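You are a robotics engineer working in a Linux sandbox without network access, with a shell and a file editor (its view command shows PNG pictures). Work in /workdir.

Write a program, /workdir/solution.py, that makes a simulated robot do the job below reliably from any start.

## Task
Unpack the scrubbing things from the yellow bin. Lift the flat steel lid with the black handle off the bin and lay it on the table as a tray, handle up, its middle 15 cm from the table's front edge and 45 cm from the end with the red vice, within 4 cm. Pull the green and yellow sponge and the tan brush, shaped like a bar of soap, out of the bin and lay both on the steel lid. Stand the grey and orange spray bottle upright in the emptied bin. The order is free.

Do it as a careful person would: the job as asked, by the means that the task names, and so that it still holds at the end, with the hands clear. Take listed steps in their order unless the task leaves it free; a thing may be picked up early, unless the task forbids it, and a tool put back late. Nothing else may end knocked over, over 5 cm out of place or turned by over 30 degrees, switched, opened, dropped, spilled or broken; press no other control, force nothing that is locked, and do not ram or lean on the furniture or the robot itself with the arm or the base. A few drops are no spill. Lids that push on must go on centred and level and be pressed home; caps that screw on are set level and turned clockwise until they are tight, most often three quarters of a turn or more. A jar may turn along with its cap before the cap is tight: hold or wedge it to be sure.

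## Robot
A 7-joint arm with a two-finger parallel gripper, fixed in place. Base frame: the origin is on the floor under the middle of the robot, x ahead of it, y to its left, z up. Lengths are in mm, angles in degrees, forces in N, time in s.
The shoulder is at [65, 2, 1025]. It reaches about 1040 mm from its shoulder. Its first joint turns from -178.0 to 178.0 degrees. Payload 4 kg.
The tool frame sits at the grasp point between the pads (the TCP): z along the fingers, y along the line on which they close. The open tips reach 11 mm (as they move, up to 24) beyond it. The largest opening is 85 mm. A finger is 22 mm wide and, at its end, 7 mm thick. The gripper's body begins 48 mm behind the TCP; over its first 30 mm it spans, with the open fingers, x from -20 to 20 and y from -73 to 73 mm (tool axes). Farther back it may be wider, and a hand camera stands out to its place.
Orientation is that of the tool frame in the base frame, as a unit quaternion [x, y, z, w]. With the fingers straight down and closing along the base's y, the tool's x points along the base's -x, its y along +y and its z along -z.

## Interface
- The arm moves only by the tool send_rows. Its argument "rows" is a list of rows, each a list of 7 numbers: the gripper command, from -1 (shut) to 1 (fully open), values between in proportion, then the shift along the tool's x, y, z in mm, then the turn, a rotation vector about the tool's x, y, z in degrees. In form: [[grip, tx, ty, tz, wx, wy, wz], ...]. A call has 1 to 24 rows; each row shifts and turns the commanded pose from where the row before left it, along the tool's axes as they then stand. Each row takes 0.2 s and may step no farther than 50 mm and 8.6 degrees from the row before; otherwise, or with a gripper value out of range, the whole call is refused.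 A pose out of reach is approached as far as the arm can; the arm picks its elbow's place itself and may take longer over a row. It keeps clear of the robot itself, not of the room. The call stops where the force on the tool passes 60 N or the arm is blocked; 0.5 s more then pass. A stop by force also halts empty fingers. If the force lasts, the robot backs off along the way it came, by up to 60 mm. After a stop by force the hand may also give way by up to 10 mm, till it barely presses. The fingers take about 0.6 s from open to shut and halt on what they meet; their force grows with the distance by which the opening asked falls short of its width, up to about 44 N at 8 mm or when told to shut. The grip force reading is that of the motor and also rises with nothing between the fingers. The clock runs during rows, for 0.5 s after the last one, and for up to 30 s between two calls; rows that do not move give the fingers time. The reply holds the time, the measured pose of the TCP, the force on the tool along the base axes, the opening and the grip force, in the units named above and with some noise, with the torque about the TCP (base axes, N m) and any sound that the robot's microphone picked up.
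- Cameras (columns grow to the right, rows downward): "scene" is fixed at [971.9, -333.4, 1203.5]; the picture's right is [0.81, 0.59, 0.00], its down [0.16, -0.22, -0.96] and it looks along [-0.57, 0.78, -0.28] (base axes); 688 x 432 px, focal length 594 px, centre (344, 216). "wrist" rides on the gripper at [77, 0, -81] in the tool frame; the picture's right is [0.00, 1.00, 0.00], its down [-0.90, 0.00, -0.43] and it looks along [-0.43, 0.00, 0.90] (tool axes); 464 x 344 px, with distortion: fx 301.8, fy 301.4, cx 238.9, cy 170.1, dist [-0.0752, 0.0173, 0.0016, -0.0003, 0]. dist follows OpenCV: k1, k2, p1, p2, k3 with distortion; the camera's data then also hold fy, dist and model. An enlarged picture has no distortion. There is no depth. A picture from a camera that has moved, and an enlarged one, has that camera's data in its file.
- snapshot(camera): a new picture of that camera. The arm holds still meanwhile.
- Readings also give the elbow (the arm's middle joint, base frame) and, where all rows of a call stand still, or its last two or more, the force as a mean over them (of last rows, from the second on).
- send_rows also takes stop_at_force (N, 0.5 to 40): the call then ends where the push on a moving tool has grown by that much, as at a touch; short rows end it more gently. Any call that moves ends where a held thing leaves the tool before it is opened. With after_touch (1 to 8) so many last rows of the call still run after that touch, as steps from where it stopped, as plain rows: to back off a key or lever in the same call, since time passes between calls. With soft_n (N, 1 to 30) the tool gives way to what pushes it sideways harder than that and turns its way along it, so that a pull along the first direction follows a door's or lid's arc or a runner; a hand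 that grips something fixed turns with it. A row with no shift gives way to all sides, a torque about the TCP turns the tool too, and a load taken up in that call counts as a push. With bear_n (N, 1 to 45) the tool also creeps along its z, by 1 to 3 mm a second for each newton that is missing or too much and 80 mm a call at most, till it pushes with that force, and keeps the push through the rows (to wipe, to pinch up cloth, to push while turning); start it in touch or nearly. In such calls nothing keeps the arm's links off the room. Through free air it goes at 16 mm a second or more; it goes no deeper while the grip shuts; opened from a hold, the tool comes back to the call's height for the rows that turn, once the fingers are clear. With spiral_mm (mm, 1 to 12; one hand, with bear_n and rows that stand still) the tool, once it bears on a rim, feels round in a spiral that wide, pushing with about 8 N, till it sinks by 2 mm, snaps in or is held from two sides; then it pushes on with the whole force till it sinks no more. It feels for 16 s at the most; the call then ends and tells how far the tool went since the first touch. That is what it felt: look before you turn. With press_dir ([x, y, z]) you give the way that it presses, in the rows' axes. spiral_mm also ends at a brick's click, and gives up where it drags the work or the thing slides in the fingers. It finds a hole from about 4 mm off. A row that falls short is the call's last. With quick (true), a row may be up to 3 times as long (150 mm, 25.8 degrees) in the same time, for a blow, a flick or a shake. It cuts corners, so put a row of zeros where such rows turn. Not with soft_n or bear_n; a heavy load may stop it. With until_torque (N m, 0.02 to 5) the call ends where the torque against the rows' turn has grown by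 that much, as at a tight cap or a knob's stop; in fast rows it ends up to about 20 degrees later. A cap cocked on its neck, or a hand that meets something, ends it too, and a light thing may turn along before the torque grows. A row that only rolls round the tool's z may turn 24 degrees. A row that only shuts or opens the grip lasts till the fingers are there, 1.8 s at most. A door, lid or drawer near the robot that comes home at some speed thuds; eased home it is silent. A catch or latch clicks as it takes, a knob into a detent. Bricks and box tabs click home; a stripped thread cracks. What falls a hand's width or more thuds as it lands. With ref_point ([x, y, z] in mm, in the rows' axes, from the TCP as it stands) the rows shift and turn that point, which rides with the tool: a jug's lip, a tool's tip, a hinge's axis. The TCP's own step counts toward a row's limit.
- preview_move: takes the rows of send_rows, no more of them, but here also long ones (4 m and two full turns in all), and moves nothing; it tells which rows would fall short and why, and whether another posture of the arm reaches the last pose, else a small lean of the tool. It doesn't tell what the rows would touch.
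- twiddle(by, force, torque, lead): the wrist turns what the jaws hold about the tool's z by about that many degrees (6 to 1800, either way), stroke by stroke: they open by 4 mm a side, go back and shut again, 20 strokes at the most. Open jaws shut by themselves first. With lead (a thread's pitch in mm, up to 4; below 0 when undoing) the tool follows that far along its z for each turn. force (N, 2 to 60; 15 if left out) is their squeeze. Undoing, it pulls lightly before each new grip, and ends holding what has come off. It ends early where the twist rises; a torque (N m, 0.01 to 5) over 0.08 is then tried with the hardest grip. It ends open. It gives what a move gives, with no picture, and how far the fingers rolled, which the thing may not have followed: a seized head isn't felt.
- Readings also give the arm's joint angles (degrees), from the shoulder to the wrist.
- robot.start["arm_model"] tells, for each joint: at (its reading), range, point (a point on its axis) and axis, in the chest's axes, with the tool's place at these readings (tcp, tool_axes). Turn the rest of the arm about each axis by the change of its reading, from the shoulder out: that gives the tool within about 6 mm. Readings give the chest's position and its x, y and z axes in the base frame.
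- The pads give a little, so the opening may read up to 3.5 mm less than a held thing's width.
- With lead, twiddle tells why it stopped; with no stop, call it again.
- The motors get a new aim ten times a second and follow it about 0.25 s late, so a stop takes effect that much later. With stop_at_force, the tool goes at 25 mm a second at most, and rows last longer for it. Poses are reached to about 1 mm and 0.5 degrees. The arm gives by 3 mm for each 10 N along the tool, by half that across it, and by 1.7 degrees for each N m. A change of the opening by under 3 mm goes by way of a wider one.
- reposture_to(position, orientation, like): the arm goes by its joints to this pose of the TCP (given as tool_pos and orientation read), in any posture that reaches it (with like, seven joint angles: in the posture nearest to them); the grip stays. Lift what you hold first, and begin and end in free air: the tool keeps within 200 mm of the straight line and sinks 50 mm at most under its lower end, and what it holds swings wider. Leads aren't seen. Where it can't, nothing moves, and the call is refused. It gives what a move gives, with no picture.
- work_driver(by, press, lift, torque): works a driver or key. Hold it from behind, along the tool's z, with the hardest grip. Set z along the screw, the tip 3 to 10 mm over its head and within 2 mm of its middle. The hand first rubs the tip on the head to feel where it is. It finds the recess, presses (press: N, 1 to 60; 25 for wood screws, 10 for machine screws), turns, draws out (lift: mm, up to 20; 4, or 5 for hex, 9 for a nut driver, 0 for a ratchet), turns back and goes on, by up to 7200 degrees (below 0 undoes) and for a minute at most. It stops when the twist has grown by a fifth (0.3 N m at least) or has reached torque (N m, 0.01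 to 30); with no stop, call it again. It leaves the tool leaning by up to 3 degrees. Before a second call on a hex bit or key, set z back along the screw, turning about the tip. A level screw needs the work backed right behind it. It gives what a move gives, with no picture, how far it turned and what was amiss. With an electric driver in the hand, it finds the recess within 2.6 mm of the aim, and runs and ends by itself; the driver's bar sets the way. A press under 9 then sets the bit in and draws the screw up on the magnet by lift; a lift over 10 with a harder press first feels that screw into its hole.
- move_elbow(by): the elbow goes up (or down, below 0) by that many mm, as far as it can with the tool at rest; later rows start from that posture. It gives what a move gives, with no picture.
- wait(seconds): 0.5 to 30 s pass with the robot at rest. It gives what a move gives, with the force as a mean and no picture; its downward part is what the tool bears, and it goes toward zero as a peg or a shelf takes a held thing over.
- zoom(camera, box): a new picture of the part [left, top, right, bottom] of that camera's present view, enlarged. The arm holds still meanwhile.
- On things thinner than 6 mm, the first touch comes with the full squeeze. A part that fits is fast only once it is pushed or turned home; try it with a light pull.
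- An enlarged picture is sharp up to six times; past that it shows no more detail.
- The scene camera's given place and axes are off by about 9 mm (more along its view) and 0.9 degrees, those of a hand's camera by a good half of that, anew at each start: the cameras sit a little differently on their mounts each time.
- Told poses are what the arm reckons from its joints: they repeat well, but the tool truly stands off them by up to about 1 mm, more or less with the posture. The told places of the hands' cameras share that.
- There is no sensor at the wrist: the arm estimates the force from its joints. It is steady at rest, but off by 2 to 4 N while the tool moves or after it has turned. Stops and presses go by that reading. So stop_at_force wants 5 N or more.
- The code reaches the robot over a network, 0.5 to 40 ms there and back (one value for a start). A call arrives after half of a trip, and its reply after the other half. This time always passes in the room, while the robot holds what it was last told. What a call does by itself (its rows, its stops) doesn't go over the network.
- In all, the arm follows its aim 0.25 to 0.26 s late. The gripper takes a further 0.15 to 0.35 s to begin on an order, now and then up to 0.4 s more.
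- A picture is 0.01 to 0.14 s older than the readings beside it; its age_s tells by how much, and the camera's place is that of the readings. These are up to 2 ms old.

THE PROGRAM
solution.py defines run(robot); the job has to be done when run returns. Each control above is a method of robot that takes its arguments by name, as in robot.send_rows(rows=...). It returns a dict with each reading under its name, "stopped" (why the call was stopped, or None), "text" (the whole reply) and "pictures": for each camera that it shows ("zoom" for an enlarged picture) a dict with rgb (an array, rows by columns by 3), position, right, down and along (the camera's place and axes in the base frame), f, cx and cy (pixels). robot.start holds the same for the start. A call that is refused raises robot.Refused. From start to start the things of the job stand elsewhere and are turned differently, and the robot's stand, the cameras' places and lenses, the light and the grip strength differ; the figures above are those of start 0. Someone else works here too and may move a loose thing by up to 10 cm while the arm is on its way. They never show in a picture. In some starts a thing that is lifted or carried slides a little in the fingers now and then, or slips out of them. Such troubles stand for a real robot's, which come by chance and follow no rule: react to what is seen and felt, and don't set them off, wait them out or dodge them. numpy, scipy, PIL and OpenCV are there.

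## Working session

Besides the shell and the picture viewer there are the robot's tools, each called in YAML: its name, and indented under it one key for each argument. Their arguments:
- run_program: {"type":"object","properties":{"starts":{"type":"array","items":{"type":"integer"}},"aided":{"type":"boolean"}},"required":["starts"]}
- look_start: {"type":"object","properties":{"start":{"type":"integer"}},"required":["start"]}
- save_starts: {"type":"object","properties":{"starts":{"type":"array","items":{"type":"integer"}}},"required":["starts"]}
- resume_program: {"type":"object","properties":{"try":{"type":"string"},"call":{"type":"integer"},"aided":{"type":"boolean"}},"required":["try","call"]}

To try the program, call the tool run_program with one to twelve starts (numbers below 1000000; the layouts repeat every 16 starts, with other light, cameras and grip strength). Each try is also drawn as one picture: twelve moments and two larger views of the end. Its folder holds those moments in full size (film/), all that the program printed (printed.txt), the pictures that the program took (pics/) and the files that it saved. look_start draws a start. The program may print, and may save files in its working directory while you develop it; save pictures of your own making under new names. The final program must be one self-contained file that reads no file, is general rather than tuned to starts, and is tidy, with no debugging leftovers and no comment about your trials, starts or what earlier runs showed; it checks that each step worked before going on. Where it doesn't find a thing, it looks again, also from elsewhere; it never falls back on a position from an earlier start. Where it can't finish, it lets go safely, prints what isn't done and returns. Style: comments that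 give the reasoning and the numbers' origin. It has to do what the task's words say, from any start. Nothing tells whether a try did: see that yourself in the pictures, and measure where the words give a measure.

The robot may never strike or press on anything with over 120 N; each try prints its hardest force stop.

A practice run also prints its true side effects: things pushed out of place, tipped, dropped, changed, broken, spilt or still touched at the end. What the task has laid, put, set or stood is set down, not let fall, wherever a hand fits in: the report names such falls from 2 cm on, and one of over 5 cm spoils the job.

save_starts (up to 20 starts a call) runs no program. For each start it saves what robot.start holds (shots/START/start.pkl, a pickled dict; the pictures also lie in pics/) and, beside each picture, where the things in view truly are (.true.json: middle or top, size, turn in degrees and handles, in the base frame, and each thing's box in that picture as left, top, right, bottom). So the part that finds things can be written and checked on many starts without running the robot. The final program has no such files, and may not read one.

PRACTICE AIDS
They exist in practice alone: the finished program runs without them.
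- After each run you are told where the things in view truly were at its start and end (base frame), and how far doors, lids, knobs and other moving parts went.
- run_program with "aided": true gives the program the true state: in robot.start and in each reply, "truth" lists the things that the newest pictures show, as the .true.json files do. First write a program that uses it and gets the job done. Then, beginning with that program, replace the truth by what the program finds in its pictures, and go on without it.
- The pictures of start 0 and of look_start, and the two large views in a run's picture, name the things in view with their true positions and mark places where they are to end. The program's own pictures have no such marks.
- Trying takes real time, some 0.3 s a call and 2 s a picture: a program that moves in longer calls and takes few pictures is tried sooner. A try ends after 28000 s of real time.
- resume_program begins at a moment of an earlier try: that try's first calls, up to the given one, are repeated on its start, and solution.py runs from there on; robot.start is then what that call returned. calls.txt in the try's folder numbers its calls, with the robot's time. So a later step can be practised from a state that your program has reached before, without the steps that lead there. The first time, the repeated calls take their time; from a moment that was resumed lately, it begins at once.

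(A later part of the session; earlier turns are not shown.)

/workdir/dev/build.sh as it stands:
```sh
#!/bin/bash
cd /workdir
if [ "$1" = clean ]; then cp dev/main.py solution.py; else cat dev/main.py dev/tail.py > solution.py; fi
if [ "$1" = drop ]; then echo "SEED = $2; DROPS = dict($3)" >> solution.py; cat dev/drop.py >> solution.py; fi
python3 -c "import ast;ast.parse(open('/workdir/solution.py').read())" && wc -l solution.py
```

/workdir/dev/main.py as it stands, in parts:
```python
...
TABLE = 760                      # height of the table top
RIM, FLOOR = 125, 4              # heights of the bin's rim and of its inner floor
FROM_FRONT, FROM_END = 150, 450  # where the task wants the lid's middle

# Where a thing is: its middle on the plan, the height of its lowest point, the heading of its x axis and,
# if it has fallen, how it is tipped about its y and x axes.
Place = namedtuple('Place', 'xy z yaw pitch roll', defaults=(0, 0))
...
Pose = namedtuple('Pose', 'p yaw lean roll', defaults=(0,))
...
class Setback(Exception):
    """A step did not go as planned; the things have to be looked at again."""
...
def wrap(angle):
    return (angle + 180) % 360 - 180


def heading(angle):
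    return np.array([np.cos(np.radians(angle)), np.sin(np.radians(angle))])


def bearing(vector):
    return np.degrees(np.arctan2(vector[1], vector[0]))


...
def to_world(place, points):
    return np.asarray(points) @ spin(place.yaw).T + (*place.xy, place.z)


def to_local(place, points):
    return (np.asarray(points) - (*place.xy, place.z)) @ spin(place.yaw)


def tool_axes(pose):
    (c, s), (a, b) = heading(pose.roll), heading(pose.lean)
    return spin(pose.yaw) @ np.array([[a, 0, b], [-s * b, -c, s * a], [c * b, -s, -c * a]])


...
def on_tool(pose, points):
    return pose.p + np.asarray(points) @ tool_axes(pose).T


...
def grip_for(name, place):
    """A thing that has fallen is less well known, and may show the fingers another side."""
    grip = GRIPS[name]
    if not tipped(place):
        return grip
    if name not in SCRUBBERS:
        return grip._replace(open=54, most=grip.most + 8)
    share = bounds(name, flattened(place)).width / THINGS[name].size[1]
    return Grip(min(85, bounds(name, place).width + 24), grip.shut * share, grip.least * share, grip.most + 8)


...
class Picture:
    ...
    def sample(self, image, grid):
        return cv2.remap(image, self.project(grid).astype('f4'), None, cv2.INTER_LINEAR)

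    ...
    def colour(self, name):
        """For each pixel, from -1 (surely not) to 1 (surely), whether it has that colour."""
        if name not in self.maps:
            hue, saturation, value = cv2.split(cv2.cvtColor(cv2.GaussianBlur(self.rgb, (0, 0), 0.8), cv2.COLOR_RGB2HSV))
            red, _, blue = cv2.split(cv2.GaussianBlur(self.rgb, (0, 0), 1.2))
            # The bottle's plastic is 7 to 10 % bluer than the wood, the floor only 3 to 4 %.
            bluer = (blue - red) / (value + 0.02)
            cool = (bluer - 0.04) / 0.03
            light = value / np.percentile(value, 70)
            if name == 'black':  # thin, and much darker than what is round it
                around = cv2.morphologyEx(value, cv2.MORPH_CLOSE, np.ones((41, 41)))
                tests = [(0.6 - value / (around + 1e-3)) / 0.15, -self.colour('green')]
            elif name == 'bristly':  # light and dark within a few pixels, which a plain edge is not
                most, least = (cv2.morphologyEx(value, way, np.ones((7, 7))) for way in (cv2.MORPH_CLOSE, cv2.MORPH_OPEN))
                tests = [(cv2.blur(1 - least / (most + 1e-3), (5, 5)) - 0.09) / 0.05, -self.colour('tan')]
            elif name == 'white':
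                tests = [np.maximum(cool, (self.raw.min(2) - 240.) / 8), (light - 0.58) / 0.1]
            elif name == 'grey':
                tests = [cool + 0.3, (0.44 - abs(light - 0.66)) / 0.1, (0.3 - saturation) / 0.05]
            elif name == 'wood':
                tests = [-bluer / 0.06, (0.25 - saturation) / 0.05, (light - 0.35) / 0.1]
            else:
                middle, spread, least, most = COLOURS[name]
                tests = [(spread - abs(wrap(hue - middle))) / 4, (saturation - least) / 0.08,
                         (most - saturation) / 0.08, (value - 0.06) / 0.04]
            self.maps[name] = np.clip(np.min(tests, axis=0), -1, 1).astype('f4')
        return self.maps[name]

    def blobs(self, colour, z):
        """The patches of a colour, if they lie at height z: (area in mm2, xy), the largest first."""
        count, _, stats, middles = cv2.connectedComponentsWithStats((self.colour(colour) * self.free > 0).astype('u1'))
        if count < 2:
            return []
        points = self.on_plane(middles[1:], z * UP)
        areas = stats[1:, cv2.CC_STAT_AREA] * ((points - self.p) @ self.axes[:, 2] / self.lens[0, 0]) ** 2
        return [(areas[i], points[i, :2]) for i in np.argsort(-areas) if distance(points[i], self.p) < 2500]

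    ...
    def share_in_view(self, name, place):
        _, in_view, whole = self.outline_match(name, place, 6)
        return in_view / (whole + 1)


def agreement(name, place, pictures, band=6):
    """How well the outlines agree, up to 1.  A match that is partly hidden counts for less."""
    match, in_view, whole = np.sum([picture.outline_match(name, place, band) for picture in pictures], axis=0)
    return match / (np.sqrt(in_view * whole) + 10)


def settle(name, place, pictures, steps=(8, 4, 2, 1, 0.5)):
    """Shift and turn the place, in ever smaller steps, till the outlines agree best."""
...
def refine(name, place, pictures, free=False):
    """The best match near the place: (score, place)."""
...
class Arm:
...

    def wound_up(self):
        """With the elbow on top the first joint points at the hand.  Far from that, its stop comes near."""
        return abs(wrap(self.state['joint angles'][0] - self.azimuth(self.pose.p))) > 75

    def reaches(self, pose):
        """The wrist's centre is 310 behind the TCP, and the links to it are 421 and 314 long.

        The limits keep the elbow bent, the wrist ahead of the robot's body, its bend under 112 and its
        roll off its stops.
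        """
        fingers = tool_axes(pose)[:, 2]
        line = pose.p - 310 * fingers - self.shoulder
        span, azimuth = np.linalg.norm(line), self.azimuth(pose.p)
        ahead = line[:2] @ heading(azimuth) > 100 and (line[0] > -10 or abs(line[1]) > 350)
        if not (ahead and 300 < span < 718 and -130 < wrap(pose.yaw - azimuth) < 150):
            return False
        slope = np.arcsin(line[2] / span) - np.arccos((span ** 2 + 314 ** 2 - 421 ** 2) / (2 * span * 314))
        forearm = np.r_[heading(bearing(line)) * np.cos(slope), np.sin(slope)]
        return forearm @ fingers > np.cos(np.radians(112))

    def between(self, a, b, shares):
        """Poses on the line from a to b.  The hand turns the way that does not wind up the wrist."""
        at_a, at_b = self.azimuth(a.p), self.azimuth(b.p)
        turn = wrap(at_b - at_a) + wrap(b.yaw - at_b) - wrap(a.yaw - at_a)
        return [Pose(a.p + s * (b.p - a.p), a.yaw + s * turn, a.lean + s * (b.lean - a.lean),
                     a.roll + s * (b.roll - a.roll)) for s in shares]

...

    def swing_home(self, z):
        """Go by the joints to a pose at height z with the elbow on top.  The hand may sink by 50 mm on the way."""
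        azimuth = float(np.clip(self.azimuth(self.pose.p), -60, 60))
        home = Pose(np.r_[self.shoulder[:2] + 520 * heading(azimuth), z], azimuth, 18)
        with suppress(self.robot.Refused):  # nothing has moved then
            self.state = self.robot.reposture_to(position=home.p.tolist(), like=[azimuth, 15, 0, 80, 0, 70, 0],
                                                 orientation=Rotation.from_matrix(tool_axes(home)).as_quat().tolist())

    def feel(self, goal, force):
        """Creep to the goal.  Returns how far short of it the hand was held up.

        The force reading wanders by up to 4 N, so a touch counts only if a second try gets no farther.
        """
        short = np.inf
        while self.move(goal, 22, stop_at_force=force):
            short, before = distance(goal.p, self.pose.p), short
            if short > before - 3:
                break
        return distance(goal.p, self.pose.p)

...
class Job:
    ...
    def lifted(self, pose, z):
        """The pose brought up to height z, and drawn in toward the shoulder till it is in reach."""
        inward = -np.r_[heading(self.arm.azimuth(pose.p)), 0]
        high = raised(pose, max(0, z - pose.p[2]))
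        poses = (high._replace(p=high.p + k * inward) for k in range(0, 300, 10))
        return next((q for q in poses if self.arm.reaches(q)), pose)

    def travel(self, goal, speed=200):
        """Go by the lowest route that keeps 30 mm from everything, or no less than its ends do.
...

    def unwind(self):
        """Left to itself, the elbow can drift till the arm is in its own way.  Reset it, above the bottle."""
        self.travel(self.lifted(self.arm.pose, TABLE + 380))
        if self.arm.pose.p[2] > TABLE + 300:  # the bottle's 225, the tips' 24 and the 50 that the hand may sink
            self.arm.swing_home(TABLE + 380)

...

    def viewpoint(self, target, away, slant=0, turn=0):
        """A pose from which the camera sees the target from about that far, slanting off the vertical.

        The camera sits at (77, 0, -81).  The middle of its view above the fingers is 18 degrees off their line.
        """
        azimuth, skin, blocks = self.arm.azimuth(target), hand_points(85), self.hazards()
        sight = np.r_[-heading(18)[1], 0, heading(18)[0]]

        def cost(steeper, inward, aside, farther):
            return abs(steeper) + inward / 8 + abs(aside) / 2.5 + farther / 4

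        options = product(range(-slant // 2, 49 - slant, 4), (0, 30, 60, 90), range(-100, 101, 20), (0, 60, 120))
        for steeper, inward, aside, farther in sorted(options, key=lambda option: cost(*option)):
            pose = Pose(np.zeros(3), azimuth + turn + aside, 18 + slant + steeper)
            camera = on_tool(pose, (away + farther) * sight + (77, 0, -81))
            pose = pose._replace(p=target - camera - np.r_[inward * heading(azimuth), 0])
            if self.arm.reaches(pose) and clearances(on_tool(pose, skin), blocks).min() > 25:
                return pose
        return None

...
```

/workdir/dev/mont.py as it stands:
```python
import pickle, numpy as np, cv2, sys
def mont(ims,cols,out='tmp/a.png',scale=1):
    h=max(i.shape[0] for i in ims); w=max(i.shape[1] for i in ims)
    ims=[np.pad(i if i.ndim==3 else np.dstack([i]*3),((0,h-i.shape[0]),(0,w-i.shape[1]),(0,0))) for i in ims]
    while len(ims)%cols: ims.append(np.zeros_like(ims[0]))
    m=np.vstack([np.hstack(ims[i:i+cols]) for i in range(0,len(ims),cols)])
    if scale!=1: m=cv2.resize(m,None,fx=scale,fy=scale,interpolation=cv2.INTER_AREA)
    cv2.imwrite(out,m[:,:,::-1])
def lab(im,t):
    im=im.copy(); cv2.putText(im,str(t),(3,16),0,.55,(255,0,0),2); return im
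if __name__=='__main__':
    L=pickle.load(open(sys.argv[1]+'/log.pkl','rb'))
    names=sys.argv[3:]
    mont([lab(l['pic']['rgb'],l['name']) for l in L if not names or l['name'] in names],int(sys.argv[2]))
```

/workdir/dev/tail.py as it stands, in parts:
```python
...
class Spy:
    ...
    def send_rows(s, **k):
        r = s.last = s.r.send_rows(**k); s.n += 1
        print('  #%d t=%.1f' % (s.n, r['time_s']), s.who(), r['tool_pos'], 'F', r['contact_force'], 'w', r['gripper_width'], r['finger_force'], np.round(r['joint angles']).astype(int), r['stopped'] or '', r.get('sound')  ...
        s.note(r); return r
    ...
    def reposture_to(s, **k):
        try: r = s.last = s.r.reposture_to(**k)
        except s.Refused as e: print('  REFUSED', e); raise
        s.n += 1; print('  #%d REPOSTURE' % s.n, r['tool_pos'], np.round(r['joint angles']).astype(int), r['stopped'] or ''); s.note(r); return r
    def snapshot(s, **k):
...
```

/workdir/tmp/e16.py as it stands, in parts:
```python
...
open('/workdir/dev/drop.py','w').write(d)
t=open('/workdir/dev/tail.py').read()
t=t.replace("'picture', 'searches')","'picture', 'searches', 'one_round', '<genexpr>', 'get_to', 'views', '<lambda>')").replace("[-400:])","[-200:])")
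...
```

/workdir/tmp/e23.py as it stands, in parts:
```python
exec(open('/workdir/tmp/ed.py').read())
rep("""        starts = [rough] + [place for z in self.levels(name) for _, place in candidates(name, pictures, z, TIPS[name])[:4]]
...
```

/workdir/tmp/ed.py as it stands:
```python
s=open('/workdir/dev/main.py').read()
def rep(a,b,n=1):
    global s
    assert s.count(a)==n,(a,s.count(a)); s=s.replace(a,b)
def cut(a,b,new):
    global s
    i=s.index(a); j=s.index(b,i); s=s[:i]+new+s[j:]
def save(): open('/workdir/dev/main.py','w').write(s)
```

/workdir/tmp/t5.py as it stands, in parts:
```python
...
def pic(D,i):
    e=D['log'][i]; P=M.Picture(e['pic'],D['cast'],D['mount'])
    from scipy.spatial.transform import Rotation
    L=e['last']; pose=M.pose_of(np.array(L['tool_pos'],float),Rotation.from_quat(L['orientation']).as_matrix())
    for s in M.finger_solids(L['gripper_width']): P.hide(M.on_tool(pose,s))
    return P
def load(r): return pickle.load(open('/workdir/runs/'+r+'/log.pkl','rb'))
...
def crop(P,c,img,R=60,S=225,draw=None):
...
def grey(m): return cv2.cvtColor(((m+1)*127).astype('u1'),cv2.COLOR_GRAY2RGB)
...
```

View /workdir/tmp/a.png

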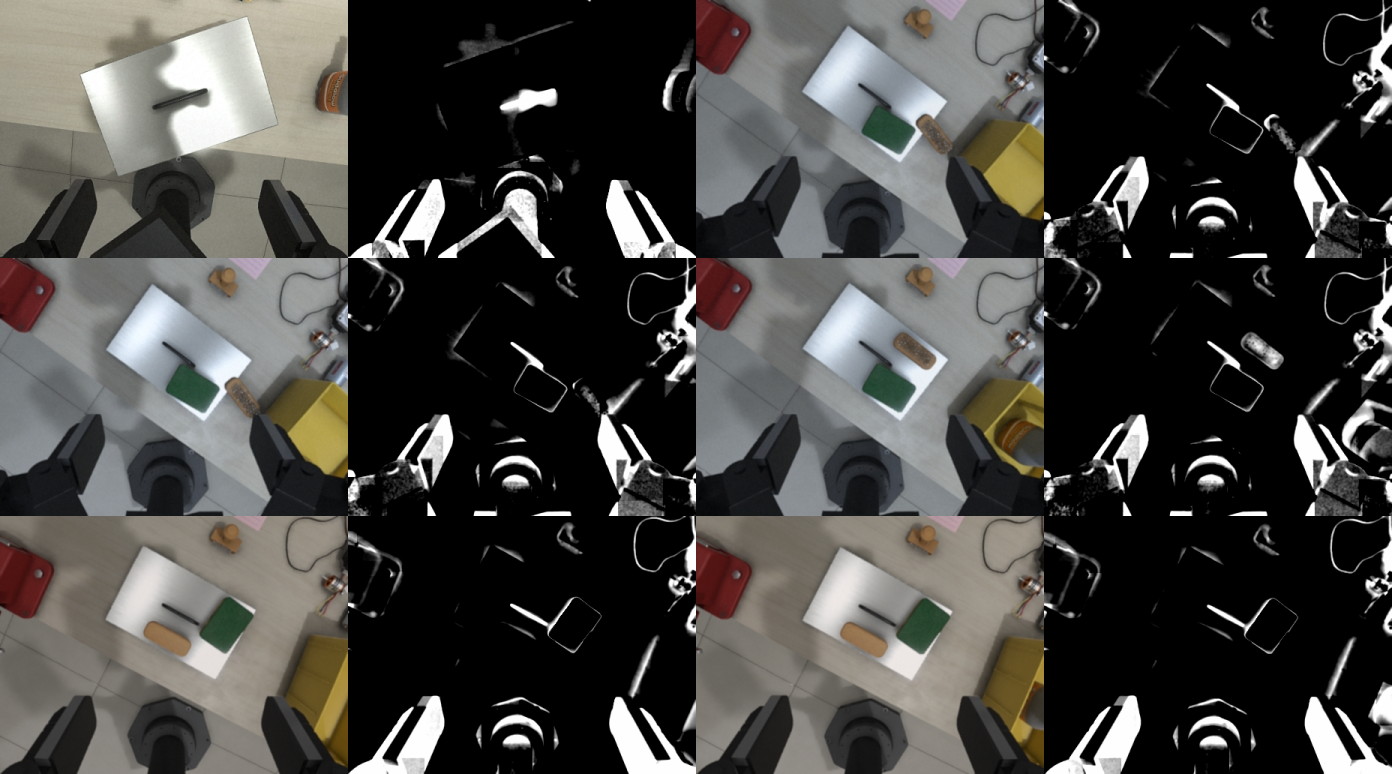

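```bash
cd /workdir && cat > tmp/t22.py <<'EOF'
import sys
sys.path.insert(0,'/workdir/tmp')
from t5 import *
cases=pickle.load(open('/workdir/tmp/lid_cases.pkl','rb'))
rows=[]
for k,(r,i,z,c,yaw,D) in enumerate(cases):
    P=pic(D,i); value=cv2.GaussianBlur(P.rgb,(0,0),0.8).max(2); around=cv2.morphologyEx(value,cv2.MORPH_CLOSE,np.ones((41,41)))
    s,pl=M.refine('lid',M.Place(np.array(c[:2]),z,yaw),[P])
    def at(y): return M.to_world(pl,np.array([[(x,y,27) for x in range(-30,31,5)]]))
    light=value/np.percentile(value,70)
    rows.append((k,np.median(P.sample(value/around,at(0))),np.median(P.sample(light,at(0))),np.percentile(P.sample(light,at(0)),90),min(np.median(P.sample(light,at(y))) for y in (-18,18))))
rows=np.array(rows); np.set_printoptions(precision=2)
print(np.percentile(rows[:,1:],[0,5,25,50,75,95,100],axis=0)); print(rows[[1,63,70]])
EOF
python3 tmp/t22.py
```

```text
[[0.26 0.27 0.31 0.73]
 [0.27 0.31 0.37 0.84]
 [0.29 0.34 0.41 0.97]
 [0.31 0.35 0.43 1.  ]
 [0.32 0.37 0.48 1.07]
 [0.33 0.46 0.62 1.56]
 [0.51 0.91 1.06 1.77]]
[[ 1.    0.27  0.38  0.46  1.38]
 [63.    0.27  0.35  0.5   1.33]
 [70.    0.33  0.45  0.56  0.73]]
```

```bash
cd /workdir && cat > tmp/e25.py <<'EOF'
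exec(open('/workdir/tmp/ed.py').read())
rep("""        count, _, stats, middles = cv2.connectedComponentsWithStats((self.colour(colour) * self.free > 0).astype('u1'))
""","""        mask = (self.colour(colour) * self.free > 0).astype('u1')
        mask = cv2.morphologyEx(mask, cv2.MORPH_OPEN, np.ones((2, 2)))  # parts patches joined by a mere fringe
        count, _, stats, middles = cv2.connectedComponentsWithStats(mask)
""")
rep("(0.6 - value / (around + 1e-3)) / 0.15","(0.5 - value / (around + 1e-3)) / 0.15")
rep("if name == 'black':  # thin, and much darker than what is round it","if name == 'black':  # thin, and a third as light as what is round it; a shadow is over half as light")
save()
EOF
python3 tmp/e25.py; time python3 tmp/t21.py
```

```text
8 017_start12 4 885.0 rank 1 true 0.30 0.43/333 0.41/5 0.37/339 0.37/231 0.36/311 0.25/279 0.24/274
24 017_start2 5 885.0 rank 1 true 0.33 0.31/296 0.30/2 0.27/227 0.27/339 0.23/338 0.20/299 0.19/157
69 018_start107 5 885.0 rank 1 true 0.56 0.54/299 0.54/6 0.28/168 0.19/201 0.18/401 0.18/389 0.18/383
81 019_start1 4 885.0 rank None true 0.33 0.44/270 0.39/369 0.38/279 0.37/217 0.33/179 0.31/208 0.25/208
[81]
real	1m4.007s
user	1m3.594s
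sys	0m0.857s
```

```bash
cd /workdir && cat > tmp/t23.py <<'EOF'
import sys
sys.path.insert(0,'/workdir/tmp')
from t5 import *
cases=pickle.load(open('/workdir/tmp/lid_cases.pkl','rb'))
a=[];b=[];c2=[]
for k in map(int,sys.argv[1:]):
    r,i,z,c,yaw,D=cases[k]; P=pic(D,i)
    a.append(crop(P,np.array(c),P.raw,R=90,S=240)); b.append(crop(P,np.array(c),grey(P.colour('black')),R=90,S=240))
mont(a+b,len(a),scale=1)
EOF
python3 tmp/t23.py 8 24 69 81 1 70
```

```text
(no output)
```

View /workdir/tmp/a.png

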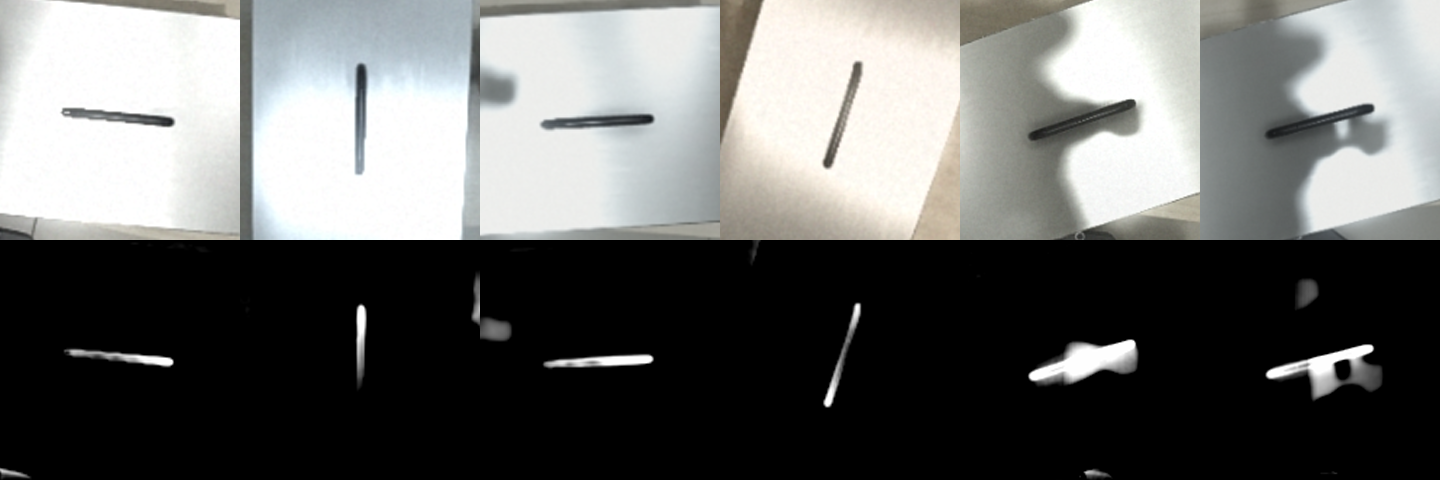

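```bash
cd /workdir && cat > tmp/e26.py <<'EOF'
exec(open('/workdir/tmp/ed.py').read())
rep("(0.5 - value / (around + 1e-3)) / 0.15","(0.65 - value / (around + 1e-3)) / 0.15")
rep("""if name == 'black':  # thin, and a third as light as what is round it; a shadow is over half as light
                around = cv2.morphologyEx(value, cv2.MORPH_CLOSE, np.ones((41, 41)))
""","""if name == 'black':  # at most half as light as what is round it, and thinner than a shadow: under 16 mm
                width = int(16 * self.lens[0, 0] / max(self.p[2] - TABLE - RIM - 30, 110)) | 1
                around = cv2.morphologyEx(value, cv2.MORPH_CLOSE, np.ones((width, width)))
""")
save()
EOF
python3 tmp/e26.py; time python3 tmp/t21.py; python3 tmp/t23.py 8 24 69 81 1 70
```

```text
[]
real	0m52.333s
user	0m51.386s
sys	0m1.406s
```

View /workdir/tmp/a.png

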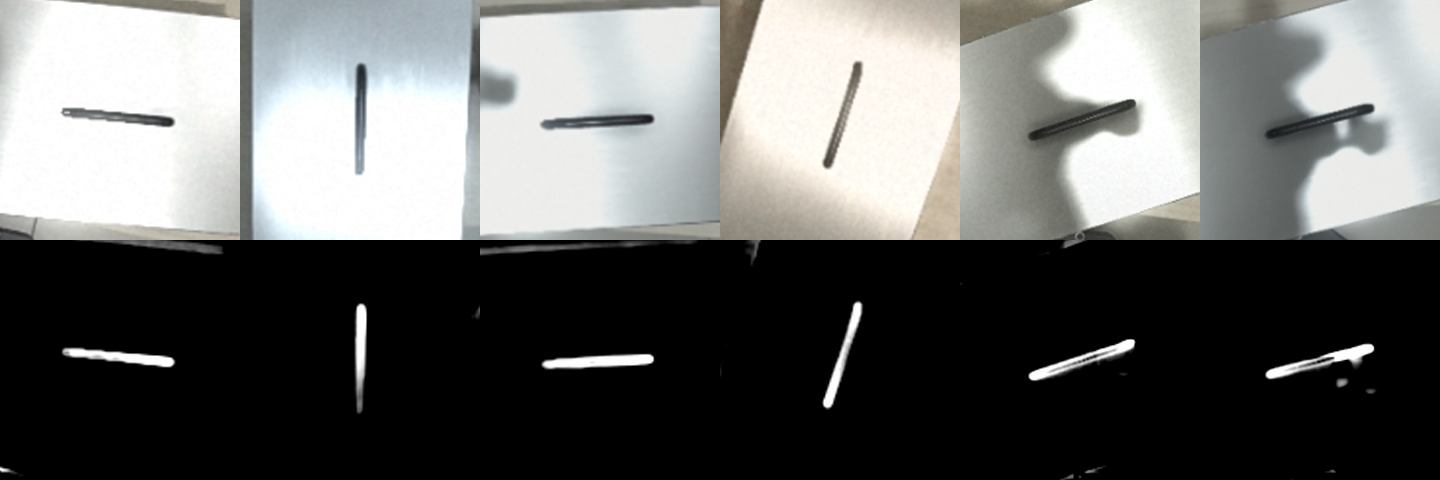

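```bash
cd /workdir && cat > tmp/t24.py <<'EOF'
import sys,glob
sys.path.insert(0,'/workdir/tmp')
from t5 import *
for r in sorted(glob.glob('/workdir/runs/01[789]_*')):
    r=r.split('/')[-1]; D=load(r); idx=[i for i,e in enumerate(D['log']) if 'still_there' in e['who']][:2]; out=[]
    for i in idx:
        t=D['log'][i]['truth']['bath lid']; P=pic(D,i); b=M.Place(np.array(t['centre'][:2],float),885,t['yaw'])
        s,p=M.settle('lid',b,[P],(4,2,1)); x,y,_=M.to_local(b,np.r_[p.xy,0])
        out.append('view %.2f  %.2f>%.2f (%.0f %.0f %.0f)'%(P.share_in_view('lid',b),M.agreement('lid',b,[P]),s,x,y,p.yaw-b.yaw))
    print(r,' | '.join(out))
EOF
python3 tmp/t24.py; cat tmp/pl4.py | head -60; grep -h -B3 -A6 'REPOSTURE' runs/01[789]*/out.txt | cut -c1-170 | head -70
```

```text
017_start10 view 1.00  0.49>0.51 (1 -0 0) | view 1.00  0.59>0.60 (1 0 0)
017_start12 view 1.00  0.25>0.60 (-1 -2 0) | view 1.00  0.16>0.42 (4 -2 3)
017_start13 view 1.00  0.52>0.52 (-9 -0 0) | view 1.00  0.44>0.47 (-2 0 0)
017_start2 view 1.00  0.58>0.60 (1 0 0) | view 1.00  0.50>0.59 (1 1 1)
018_start100 view 1.00  0.27>0.52 (0 1 -3) | view 1.00  0.20>0.56 (0 2 -1)
018_start101 view 1.00  0.62>0.62 (-1 0 0) | view 1.00  0.48>0.48 (0 0 0)
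018_start102 view 1.00  0.44>0.58 (-0 -1 0) | view 1.00  0.35>0.59 (0 -1 0)
018_start103 view 1.00  0.53>0.55 (-8 0 0) | view 1.00  0.49>0.51 (-3 0 0)
018_start104 view 1.00  0.51>0.57 (-0 -1 0) | view 1.00  0.36>0.52 (-1 -1 0)
018_start105 view 1.00  0.58>0.58 (0 0 0) | view 1.00  0.55>0.60 (-0 1 0)
018_start107 view 1.00  0.36>0.61 (-0 1 0) | view 1.00  0.32>0.55 (1 1 0)
018_start110 view 1.00  0.39>0.52 (-6 1 -1) | view 1.00  0.40>0.53 (-1 1 -1)
019_start1 view 1.00  0.63>0.64 (-1 0 0) | view 1.00  0.58>0.59 (-1 0 0)
019_start11 view 1.00  0.60>0.64 (2 0 0) | view 1.00  0.54>0.59 (2 0 0)
019_start3 view 1.00  0.51>0.53 (1 0 0) | view 1.00  0.55>0.56 (1 -0 0)
019_start6 view 1.00  0.59>0.60 (1 -0 0) | view 1.00  0.55>0.56 (1 -0 0)
import sys
sys.path.insert(0,'/workdir/tmp')
from pl import *
j,name,p=job('019_start11',3); print(f(p),f(j.at['bin']),M.to_local(j.at['bin'],M.on_thing(name,p,[(0,0,0),(0,0,145),(0,0,209)])))
G=j.grasps(name,p); print(len(G))
for c,room,q in G[:8]: print('%.1f %.1f'%(c,room),fq(q))
print(sorted((round(g[1],1) for g in G))[-5:])
j.arm.reaches=lambda q: True
G=j.grasps(name,p); print(len(G),sum(g[1]>1 for g in G))
for c,room,q in [g for g in G if g[1]>1][::8][:14]:
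    line=q.p-310*M.tool_axes(q)[:,2]-j.arm.shoulder
    print('%.1f %.1f'%(c,room),fq(q),line,'span %.0f'%np.linalg.norm(line),'rel yaw %.0f'%M.wrap(q.yaw-j.arm.azimuth(q.p)))
  #3 t=11.1 sweep/travel [329.6, -80.8, 1236.9] F [-4.1, 1.5, 0.1] w 85.2 0.1 [-107   49 -155  101   43   89  -29]  
  #4 t=12.8 sweep/travel [394.4, -179.8, 1249.4] F [-4.1, 0.1, -0.4] w 85.2 0.1 [-119   36 -146  104   59   77  -53]  
  #5 pic 0 sweep
  #6 REPOSTURE [518.3, -246.4, 1140.4] [-28  15   0  74   0  73   0] 
  #7 t=22.9 sweep/travel [437.5, 30.7, 1248.4] F [-2.6, 0.5, 0.1] w 85.2 0.1 [-13 -23  -8 105 -13  50  13]  
  #8 pic 1 sweep
  #9 t=25.4 sweep/travel [361.1, 232.4, 1249.7] F [-3.7, 0.7, -0.5] w 85.2 0.1 [  5 -24 -16 104 -22  54  22]  
  #10 pic 2 sweep
  #11 t=27.8 sweep/travel [185.8, 358.7, 1251.3] F [-4.6, 1.6, -0.1] w 85.2 0.0 [ 22 -26 -21 104 -33  58  32]  
  #12 pic 3 sweep
--
  #55 t=136.4 find/find/look/travel [262.4, 264.3, 1103.1] F [-5.8, 1.0, 1.3] w 85.2 0.1 [ -42   40 -144  128   61   67  -67]  
  #56 pic 18 find/find/look
  #57 t=137.3 find/find/look/unwind/travel [262.3, 265.2, 1139.8] F [-3.7, 0.9, -1.1] w 85.2 0.1 [ -42   40 -146  121   58   72  -63]  
  #58 REPOSTURE [375.6, 413.3, 1140.2] [53 15  1 74  0 73  0] 
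  #59 t=146.2 find/find/look/travel [340.6, 364.8, 1129.3] F [-4.8, 0.1, -0.5] w 85.2 0.1 [52  7  0 87  0 68  0]  
  #60 pic 19 find/find/look
    locate bin 760 0.71 (386 401 z760 y340 p0 r0) true ([383.0, 399.0, 822.0], 71.0)
  #61 t=148.7 find/look/travel [354.8, 363.6, 1128.0] F [-5.0, -0.3, -0.5] w 85.2 0.1 [51  8  1 86 -1 68  1]  
  #62 pic 20 find/look
    locate brush 762 0.79 (333 417 z762 y-19 p0 r0) true ([331.0, 417.0, 781.0], -19.0)
--
  #83 t=195.4 find/look/travel [192.0, 697.3, 964.2] F [-0.9, 0.6, -0.4] w 52.8 0.1 [  75   70   17    2  -28  106 -103]  
  SHORT [ 154.8  639.7 1129.2] [81.6 18.   0. ] [192.  697.3 964.2] [-25.  -10.9   0.8] [  75.   70.   17.    2.  -28.  106. -103.] 2] out of reach, approached as far as 
  #84 t=197.8 find/look/unwind/travel [169.7, 579.3, 1140.9] F [-1.2, 1.4, -0.9] w 52.8 0.1 [ 78  41  18  30 -24 108 -98]  
  #85 REPOSTURE [319.7, 450.5, 1140.6] [60 15  0 74  0 73  0] 
  #86 t=206.1 find/look/travel [154.7, 638.9, 1128.5] F [0.3, 0.0, -1.3] w 52.8 0.1 [79 35 -7 45  5 82 -2]  
  #87 t=207.7 find/look/open_to [154.6, 638.8, 1128.8] F [-0.5, -0.9, -0.2] w 85.2 0.0 [79 35 -7 45  5 82 -2]  
  #88 pic 24 find/look
    locate lid 885 0.32 (178 667 z885 y135 p0 r0) true ([161.0, 687.0, 776.0], 135.0)
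    locate lid 760 0.93 (162 688 z760 y135 p0 r0) true ([161.0, 687.0, 776.0], 135.0)
  #89 pic 25 find/look
--
  #139 t=321.3  [535.1, 288.3, 1115.8] F [-0.6, -0.3, -0.5] w 70.0 0.1 [ 11  48 -73  42  50 110  -2]  
Looking again: the bottle left the fingers.
  #140 t=322.2 unwind/travel [535.4, 288.4, 1139.3] F [0.3, 1.0, -1.3] w 70.0 0.1 [ 14  47 -72  36  50 114   1]  
  #141 REPOSTURE [504.7, 269.6, 1140.0] [32 15  1 74 -1 73  0] 
  #142 t=330.3 find/look/travel [153.9, 639.8, 1127.4] F [-0.8, -1.0, -1.8] w 70.0 0.1 [ 74  36 -18  45  12  82  -5]  
  #143 t=331.8 find/look/open_to [154.0, 639.8, 1127.4] F [0.0, 0.0, -0.5] w 84.8 0.1 [ 74  36 -18  45  12  82  -5]  
  #144 pic 41 find/look
    locate lid 885 0.27 (163 680 z885 y137 p0 r0) true ([161.0, 687.0, 776.0], 135.0)
    locate lid 760 0.91 (162 687 z760 y135 p0 r0) true ([161.0, 687.0, 776.0], 135.0)
  #145 pic 42 find/look
--
  #167 ELBOW [461.3, 395.9, 1080.8] [  17   67 -120   69  -90 -118  176] 
  #168 t=419.1 stand_up/take/approach/unwind/travel [459.9, 395.5, 1087.5] F [-0.2, -1.6, -0.5] w 84.8 0.1 [  17   66 -121   69  -90 -118  175]  
  SHORT [ 462.3  396.5 1140. ] [ 84.5   9.3 -11.2] [ 459.9  395.5 1087.5] [ 84.1   9.6 -11.3] [  17.   66. -121.   69.  -90. -118.  175.] 9] out of reach, approached as f
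  #169 REPOSTURE [429.5, 366.1, 1140.2] [43 15 -2 74  0 73  0] 
  #170 t=434.5 stand_up/take/approach/travel [463.0, 414.2, 1040.1] F [2.2, -2.1, -2.0] w 84.8 0.1 [ 40  24 -13  81  12  56  63]  
  #171 t=436.1 stand_up/take/open_to [463.0, 414.2, 1040.0] F [3.0, -0.9, -1.0] w 54.0 0.1 [ 40  24 -13  81  12  56  63]  
  #172 pic 52 stand_up/take/still_there
    still 0.30 [-0. -1.  0.] 0.0
  #173 t=441.5 stand_up/take/feel [462.6, 413.3, 937.0] F [-2.2, -1.1, -0.8] w 54.0 0.1 [ 41  30 -11  93  16  39  59]  
  #174 t=443.4 stand_up/take/feel [462.7, 413.4, 907.0] F [2.0, 0.5, 0.6] w 54.0 0.1 [ 41  32 -10  95  18  34  57]  
--
  #236 t=600.8 find/find/look/travel [259.6, 281.0, 1102.1] F [-1.6, -1.9, 0.5] w 85.2 0.0 [ -44   38 -141  127   59   60  -62]  
  #237 pic 71 find/find/look
  #238 t=601.7 find/find/look/unwind/travel [259.6, 281.7, 1139.5] F [0.2, -0.1, 0.6] w 85.2 0.1 [ -44   38 -144  121   56   66  -58]  
  #239 REPOSTURE [360.5, 425.0, 1140.6] [54 16 -1 74  0 73  0] 
  #240 t=610.4 find/find/look/travel [329.4, 381.8, 1128.6] F [0.6, 0.7, 0.9] w 85.2 0.1 [54  8 -1 86  0 68  0]  
  #241 pic 72 find/find/look
    locate bin 760 0.71 (358 421 z760 y342 p0 r0) true ([356.0, 420.0, 822.0], 72.0)
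  #242 t=615.4 find/look/travel [358.3, 256.3, 1095.9] F [-0.3, 0.0, 0.8] w 85.2 0.0 [ 30   3  28 117 -56  71 113]  
  #243 pic 73 find/look
  #244 t=621.7 find/look/travel [191.3, 422.4, 1096.7] F [-0.7, -2.5, -0.1] w 85.2 0.1 [128  90 151  94 -59 102 -15]  
--
  #112 t=252.7 find/look/travel [450.1, -43.7, 1093.2] F [3.3, 2.0, 3.6] w 84.8 0.1 [ 78 -58  62 118  31  47  23]  
  #113 pic 36 find/look
  #114 t=254.5 find/look/unwind/travel [450.2, -43.5, 1141.1] F [3.9, -1.5, 3.3] w 84.8 0.0 [ 78 -55  58 111  27  54  23]  
  #115 REPOSTURE [576.4, -57.5, 1139.4] [-2 15  6 75 -2 72  2] 
```

```bash
cd /workdir && ls runs/019_start1; grep -n -B8 -A5 'blocked' runs/019_start1/out.txt | cut -c1-190 | head -40; cat > tmp/t25.py <<'EOF'
# elbow height statistics over all logged runs
import sys,glob,re,pickle,numpy as np
S=pickle.load(open(sorted(glob.glob('/workdir/shots/*/start.pkl'))[0],'rb'))
print(S['arm_model'])
EOF
python3 tmp/t25.py
```

```text
calls.txt
film
film.png
log.pkl
out.txt
pics
printed.txt
solution.py
286-  #190 pic 58 find/find/look
287-  #191 t=426.7 find/find/look/travel/hmove [285.6, 414.5, 1128.8] F [0.8, -1.7, -0.4] w 85.3 0.1 [114  46 116  86 -58 100  49]  
288-  #192 pic 59 find/find/look
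289-    locate bin 760 0.75 (307 457 z760 y223 p0 r0) true ([306.0, 458.0, 822.0], -47.0)
290-  #193 t=430.7 find/search/look/travel/hmove [394.9, 353.0, 1209.9] F [-1.3, -0.8, -2.6] w 85.3 0.1 [ 96  35 106  68 -50 103  36]  
291-  #194 pic 60 find/search/look
292-  #195 t=443.8 find/search/examine/examine/look/travel/hmove [464.3, 205.6, 1103.6] F [0.4, -0.7, -1.9] w 85.3 0.0 [ 33  30  58  91 -65 108 129]  
293-  #196 pic 61 find/search/examine/examine/look
294:  #197 t=446.8 find/search/examine/examine/look/travel/hmove [389.1, 275.2, 1102.8] F [-1.1, -3.6, -1.3] w 85.3 0.2 [107  30 126 126 -76  82 103] stopped in row 8: the arm was blocked; t
295:Looking again: stopped in row 8: the arm was blocked; the commanded pose is now the measured one.
296-  #198 t=447.6 unwind/travel/hmove [388.2, 275.5, 1139.3] F [0.4, -2.3, -1.7] w 85.3 0.1 [106  33 131 120 -75  89  98]  
297-  #199 REPOSTURE [458.1, 334.4, 1140.5] [41 15  2 74  0 73  0] 
298-  #200 t=458.0 find/look/travel/hmove [144.1, 577.5, 1130.1] F [0.0, -1.4, -1.1] w 85.3 0.1 [ 72  25 -16  62   8  75  -5]  
299-  #201 pic 62 find/look
300-    locate lid 885 0.38 (155 625 z885 y135 p0 r0) true ([154.0, 623.0, 776.0], -44.0)
{'at': [113.34, -24.98, 71.65, 87.5, 24.05, 100.04, 141.04], 'range': [[-175.0, 175.0], [-126.0, 126.0], [-175.0, 175.0], [2.0, 145.0], [-175.0, 175.0], [-117.0, 117.0], [-175.0, 175.0]], 'point': [[60.0, 0.0, -128.4], [64.9, 2.1, 0.0], [106.0, -76.9, 190.7], [137.2, -154.3, 384.0], [292.6, -20.7, 422.4], [373.5, 45.2, 440.7], [373.2, 45.0, 273.2]], 'axis': [[0.0, 0.0, 1.0], [-0.9182, -0.3962, 0.0], [-0.1673, 0.3877, -0.9065], [-0.6299, 0.6653, 0.4008], [-0.765, -0.6205, -0.1723], [-0.6299, 0.7767, -0.0006], [0.0012, 0.0017, 1.0]], 'slides': [False, False, False, False, False, False, False], 'tcp':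 [373.1, 44.8, 131.2], 'tool_axes': [[-1.0, -0.0014, 0.0012], [-0.0014, 1.0, -0.0017], [-0.0012, -0.0017, -1.0]]}
```

```bash
cd /workdir && cat > tmp/t26.py <<'EOF'
import sys,glob,re
sys.path.insert(0,'/workdir/tmp')
from t5 import *
from scipy.spatial.transform import Rotation
S=np.array([60,0,1025.])
for r in sorted(glob.glob('/workdir/runs/01[89]_*')):
    r=r.split('/')[-1]; D=load(r); out=[]
    for e in D['log']:
        L=e['last']; R=Rotation.from_quat(L['orientation']).as_matrix(); w=np.array(L['tool_pos'])-310*R[:,2]-S; w/=np.linalg.norm(w)
        el=np.array(L['elbow'])-S; side=np.cross(M.UP,w); side/=np.linalg.norm(side); up=np.cross(w,side)
        sw=np.degrees(np.arctan2(el@side,el@up)); J=L['joint angles']
        out.append('%d%s'%(round(sw),'*' if abs(M.wrap(J[0]-M.bearing(np.array(L['tool_pos'])-S)))>75 else ''))
    print(r,' '.join(out[:70]))
EOF
python3 tmp/t26.py
```

```text
018_start100 0 9 18 29 34 -19 -38 -12 4 -25 -47 -40 -83 -13 -32 -41 -41 -42 6 -18 -17 -28 -25 -36 -27 -27 4 -12 -12 -35 -34 -8 -14 -14 -14 -1 -2 -15 23 -5 -5 -7 -11 -11 -11 -2 2 -6 116
018_start101 -5 4 12 23 2 14 3 8 -11 -4 -25 -21 8 64 26 23 23 31 -17 17 18 13 12 13 24 24 -19 21 21 29 28 34 25 25 25 -18 22 24 89 69 68 79 52 52 52 -18 19 9 128
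018_start102 16 25 38 46 1 1 8 -11 -4 -20 -17 16 82 57 63 64 62 -14 13 10 24 23 10 17 17 -14 10 10 33 34 -7 5 5 5 -11 6 25 89 60 59 53 56 56 56 -16 9 -33 -18
018_start103 -45* 11 19 30 33 -10 5 -9 -1 6 -4 -22 -19 -27* -1 -3 9 9 1 -17 -4 -2 14 16 33 8 8 -24 -2 -2 12 12 -1 12 12 12 -26 -3 -68* -1 0 1 -3 -22 -22 -22 6 -1 -26 -16
018_start104 -10 -1 8 16 -2 23 13 10 -18 2 -18 -14 21 87 46 32 32 44 -24 14 16 13 13 17 23 23 -25 19 19 27 26 14 19 19 19 -25 18 25 88 72 71 83 56 56 56 67* 0 2 137
018_start105 -11 -2 6 15 0 10 15 3 -21 2 -17 -15 -49* -3 -1 -5 -5 -1 -7 -7 -1 -5 -5 0 -15 1 1 8 7 11 11 11 -22 2 2 19 20 -10 9 9 9 -19 2 -65* -3 -6 -6 -7 -25 -25 -25 9 -3 -2 14
018_start107 -1 9 17 28 4 -1 12 2 -19 -2 -25 -24 13 114 71 44 44 59 74* -1 -1 -6 -5 18 6 6 -21 0 0 14 16 -7 11 11 11 -22 -1 -42* 6 -19 -18 -15 -14 -14 -14 -8 -1 -51 1
018_start110 2 11 19 0 -2 -9 -1 -2 -30 -52 -48 -133 -26 -67 -53 -54 -68 -74* -1 -2 -9 -8 16 3 3 -15 4 4 12 12 -9 10 10 10 -14 3 -57* -3 -10 -10 -17 -19 -19 -19 5 -3 0 148
019_start1 3 11 20 10 1 -17 -1 0 -30 -46 -41 -99 -33 -68 -68 -67 -70 -72* -2 -2 0 0 -22 -9 -9 0 -2 -2 -10 -10 9 2 2 2 -9 3 15 121 73 68 -10 -10 -10 -1 -2 0 -2 0 -6 134 70 79 77 56 56 56 95 77 97 77 66 29 -11 -11 -11 1 -2 1 -2 -1
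019_start11 0 9 17 29 31 -2 1 -1 -7 -21 -48 -45 -107 -32 -63 -80 -81 -65 -78* -1 -1 -6 -5 18 4 4 -26 -1 -1 18 19 -3 15 15 15 -25 -1 -50* 6 -19 -19 -14 -14 -14 -7 -1 1 12 147 68 30 39 -21 -21 -21 -3 -1 -2 -38* -8 -3 -70* -64* -12 -12 -12 -10 -2 -1 -53*
019_start3 -10 -1 8 16 19 -11 -25 -4 0 -16 -35 -28 -93 -19 -44 -65 -66 -49 -34* -1 -1 -13 -12 9 -4 -4 -5 8 8 7 6 15 5 5 5 -9 17 16 77 40 39 -10 -10 -10 -2 2 3 -15 -22 -48 -67 -65 -51 -51 -51 -37* -1 -1 -20 -36 -56 -62 -60 -62 -59 -59 -59 -48* -1 -8
019_start6 4 14 23 30 1 -10 3 -5 -16 -35 -30 -71 -4 -14 -22 -23 -33 13 -16 -14 -19 -18 -19 -26 -26 11 -11 -11 -8 -8 -8 -26 -26 -26 11 -11 -6 55 25 25 -11 -11 -11 -1 -2 0 -2 1 -5 6* 0 3 2 -2 -6 -6 -6 -4 0 2 142 80 80 72 76 76 76 -20 14 30
```

```bash
cd /workdir && cat > tmp/t27.py <<'EOF'
import sys,glob,re
sys.path.insert(0,'/workdir/tmp')
from t5 import *
rows=[]
for r in sorted(glob.glob('/workdir/runs/01[789]_*')):
    r=r.split('/')[-1]; D=load(r)
    for i,e in enumerate(D['log']):
        L=e['last']; rows.append((L['elbow'][2],r,i,e['who'][-30:],L['elbow'],L['tool_pos'],np.round(L['joint angles']).astype(int)))
for x in sorted(rows,key=lambda x:x[0])[:22]: print(*x[1:])
EOF
python3 tmp/t27.py
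```

```text
019_start11 48 nd/search/examine/examine/look [-40.1, 408.0, 993.1] [303.2, 280.7, 1039.3] [106  94 154 108 -56 108  -6]
018_start110 47 find/look [-182.9, 343.9, 1009.9] [181.7, 412.2, 1095.7] [128  92 155  96 -60 106 -12]
019_start1 82 find/look [-219.8, 313.8, 1016.0] [142.5, 437.7, 1094.9] [134  91 151  94 -60 103 -15]
017_start10 74 find/look [-187.0, 341.1, 1018.9] [191.3, 422.4, 1096.7] [128  90 151  94 -59 102 -15]
019_start6 60 find/look [-211.0, 322.2, 1023.0] [158.2, 446.3, 1096.4] [132  90 150  92 -60 102 -16]
019_start6 93 find/look [-214.2, 320.0, 1025.9] [158.8, 445.2, 1097.1] [133  89 149  93 -60 101 -16]
019_start1 49 nd/search/examine/examine/look [-168.1, 353.2, 1041.9] [237.8, 431.7, 1094.4] [125  87 143  90 -56  97 -22]
018_start104 48 find/look [-67.0, 400.1, 1060.1] [359.9, 277.7, 1097.6] [110  85 151 116 -65  90  15]
018_start110 11 find/look [228.1, -383.9, 1066.0] [479.5, -5.4, 1097.5] [ -64   85 -144  112   70   85  -12]
018_start101 48 find/look [-132.1, 371.1, 1076.9] [333.9, 339.1, 1096.5] [120  82 145 113 -65  84  11]
019_start3 111 stand_up/take/still_there [155.9, 405.0, 1086.0] [407.3, 487.5, 855.7] [  77   82   -9   37 -112 -110  135]
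017_start2 57 find/look [-141.0, 364.1, 1090.2] [292.8, 330.4, 1106.9] [121  81 151 113 -63  93  17]
019_start1 129 stand_up/take/still_there [449.9, -144.0, 1090.8] [646.5, 172.9, 844.8] [ -19   82  -83   49 -136  -88   87]
017_start13 77 find/look [-199.0, 324.2, 1096.1] [277.7, 423.8, 1096.3] [131  80 138 108 -67  78   7]
019_start1 37 find/look [-72.0, 392.9, 1096.1] [405.4, 317.2, 1095.8] [111  80 139 109 -67  79   9]
019_start3 130 find/look [-128.1, 368.0, 1103.0] [366.6, 362.4, 1095.2] [119  79 136 109 -65  76   7]
019_start6 125 nd/search/examine/examine/look [471.1, 40.0, 1106.0] [300.1, 467.8, 1038.2] [   8   80 -119   84   58   82   30]
019_start3 179 stand_up/take/still_there [466.1, -73.1, 1108.0] [730.2, 58.0, 830.4] [  -9   79  -77   26 -115  -98  115]
019_start1 117 stand_up/take/still_there [448.0, -140.9, 1108.9] [645.5, 173.4, 845.0] [ -18   79  -76   49 -142  -86   89]
018_start100 48 find/look [-158.1, 349.9, 1111.2] [340.2, 390.2, 1095.6] [124  78 134 108 -65  75   6]
018_start107 13 find/look [55.2, 412.0, 1112.9] [514.6, 212.1, 1095.8] [ 93  77 132 105 -66  74   4]
019_start1 141 stand_up/take/still_there [447.8, -137.9, 1112.9] [646.3, 173.7, 845.3] [ -18   79  -75   49 -144  -85   90]
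```

```bash
cd /workdir && cat > tmp/e27.py <<'EOF'
exec(open('/workdir/tmp/ed.py').read())
cut("    def wound_up(self):","    def reaches(self, pose):",'''    def to_wrist(self, pose):
        """The line from the shoulder to the wrist's centre, which is 310 behind the TCP."""
        return on_tool(pose, (0, 0, -310)) - self.shoulder

    def roll_of(self, pose):
        """About what the last joint reads in that pose, with the elbow on top."""
        return wrap(pose.yaw - self.azimuth(pose.p))

    def wound_up(self):
        """With the elbow on top the first joint points at the wrist.  Far from that, the elbow sags."""
        return abs(wrap(self.state['joint angles'][0] - bearing(self.to_wrist(self.pose)))) > 60

''')
cut('''        """The wrist's centre is 310 behind the TCP, and the links''','''        slope = np.arcsin''','''        """The links from the shoulder to the wrist are 421 and 314 long.

        The limits keep the elbow bent, the wrist ahead of the robot's body, its bend under 112 and its
        roll off its stops.
        """
        line = self.to_wrist(pose)
        span = np.linalg.norm(line)
        ahead = line[:2] @ heading(self.azimuth(pose.p)) > 100 and (line[0] > -10 or abs(line[1]) > 350)
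        if not (ahead and 300 < span < 718 and -130 < self.roll_of(pose) < 150):
            return False
''')
rep("        return forearm @ fingers > np.cos(np.radians(112))","        return forearm @ tool_axes(pose)[:, 2] > np.cos(np.radians(112))")
rep("""        at_a, at_b = self.azimuth(a.p), self.azimuth(b.p)
        turn = wrap(at_b - at_a) + wrap(b.yaw - at_b) - wrap(a.yaw - at_a)
""","""        turn = wrap(self.azimuth(b.p) - self.azimuth(a.p)) + self.roll_of(b) - self.roll_of(a)
""")
cut("    def swing_home(self, z):","    def feel(self",'''    def swing_to(self, pose):
        """Go by the joints, and end with the elbow on top.  Returns whether there was such a way."""
        try:
            self.state = self.robot.reposture_to(
                position=pose.p.tolist(), orientation=Rotation.from_matrix(tool_axes(pose)).as_quat().tolist(),
                like=[bearing(self.to_wrist(pose)), 15, 0, 80, 0, 70, self.roll_of(pose)])
        except self.robot.Refused:
            return False
        if self.state['stopped']:
            raise Setback(self.state['stopped'])
        return True

''')
cut("    def unwind(self):","    def viewpoint(",'''    def unwind(self, goal=None):
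        """Reset the arm's posture, high above the bottle: over the goal if possible, else at half reach."""
        arm = self.arm
        azimuth = np.clip(arm.azimuth((goal or arm.pose).p), -60, 60)
        home = Pose(np.r_[arm.shoulder[:2] + 520 * heading(azimuth), SWING], azimuth, 18)
        self.travel(self.lifted(arm.pose, SWING))
        for pose in [self.lifted(goal or home, SWING), home]:
            if min(pose.p[2], arm.pose.p[2]) > SWING - 30 and arm.swing_to(pose):
                return

    def get_to(self, pose):
        """Travel with the hand empty.  In straight moves a big turn of the hand drags the elbow aside."""
        arm = self.arm
        if abs(arm.roll_of(pose) - arm.roll_of(arm.pose)) < 60 and not arm.wound_up() and self.travel(pose):
            return True
        self.unwind(pose)
        return self.travel(pose)

''')
rep("""FROM_FRONT, FROM_END = 150, 450  # where the task wants the lid's middle
""","""FROM_FRONT, FROM_END = 150, 450  # where the task wants the lid's middle
SWING = TABLE + 340              # for moves by the joints: the bottle's 225, the tips' 24, 50 of sag and a margin
""")
rep("return grip._replace(open=54, most=grip.most + 8)","return grip._replace(open=46, most=grip.most + 8)")
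save()
t=open('/workdir/dev/tail.py').read()
t=t.replace("np.round(r['joint angles']).astype(int), r['stopped'] or '', r.get('sound')","np.round(r['joint angles']).astype(int), 'E%d' % r['elbow'][2], r['stopped'] or '', r.get('sound')")
t=t.replace("print('  #%d REPOSTURE' % s.n, r['tool_pos'], np.round(r['joint angles']).astype(int),","print('  #%d REPOSTURE t=%.1f' % (s.n, r['time_s']), r['tool_pos'], np.round(r['joint angles']).astype(int), 'E%d' % r['elbow'][2],")
open('/workdir/dev/tail.py','w').write(t)
EOF
python3 tmp/e27.py; dev/build.sh
```

```text
1512 solution.py
```

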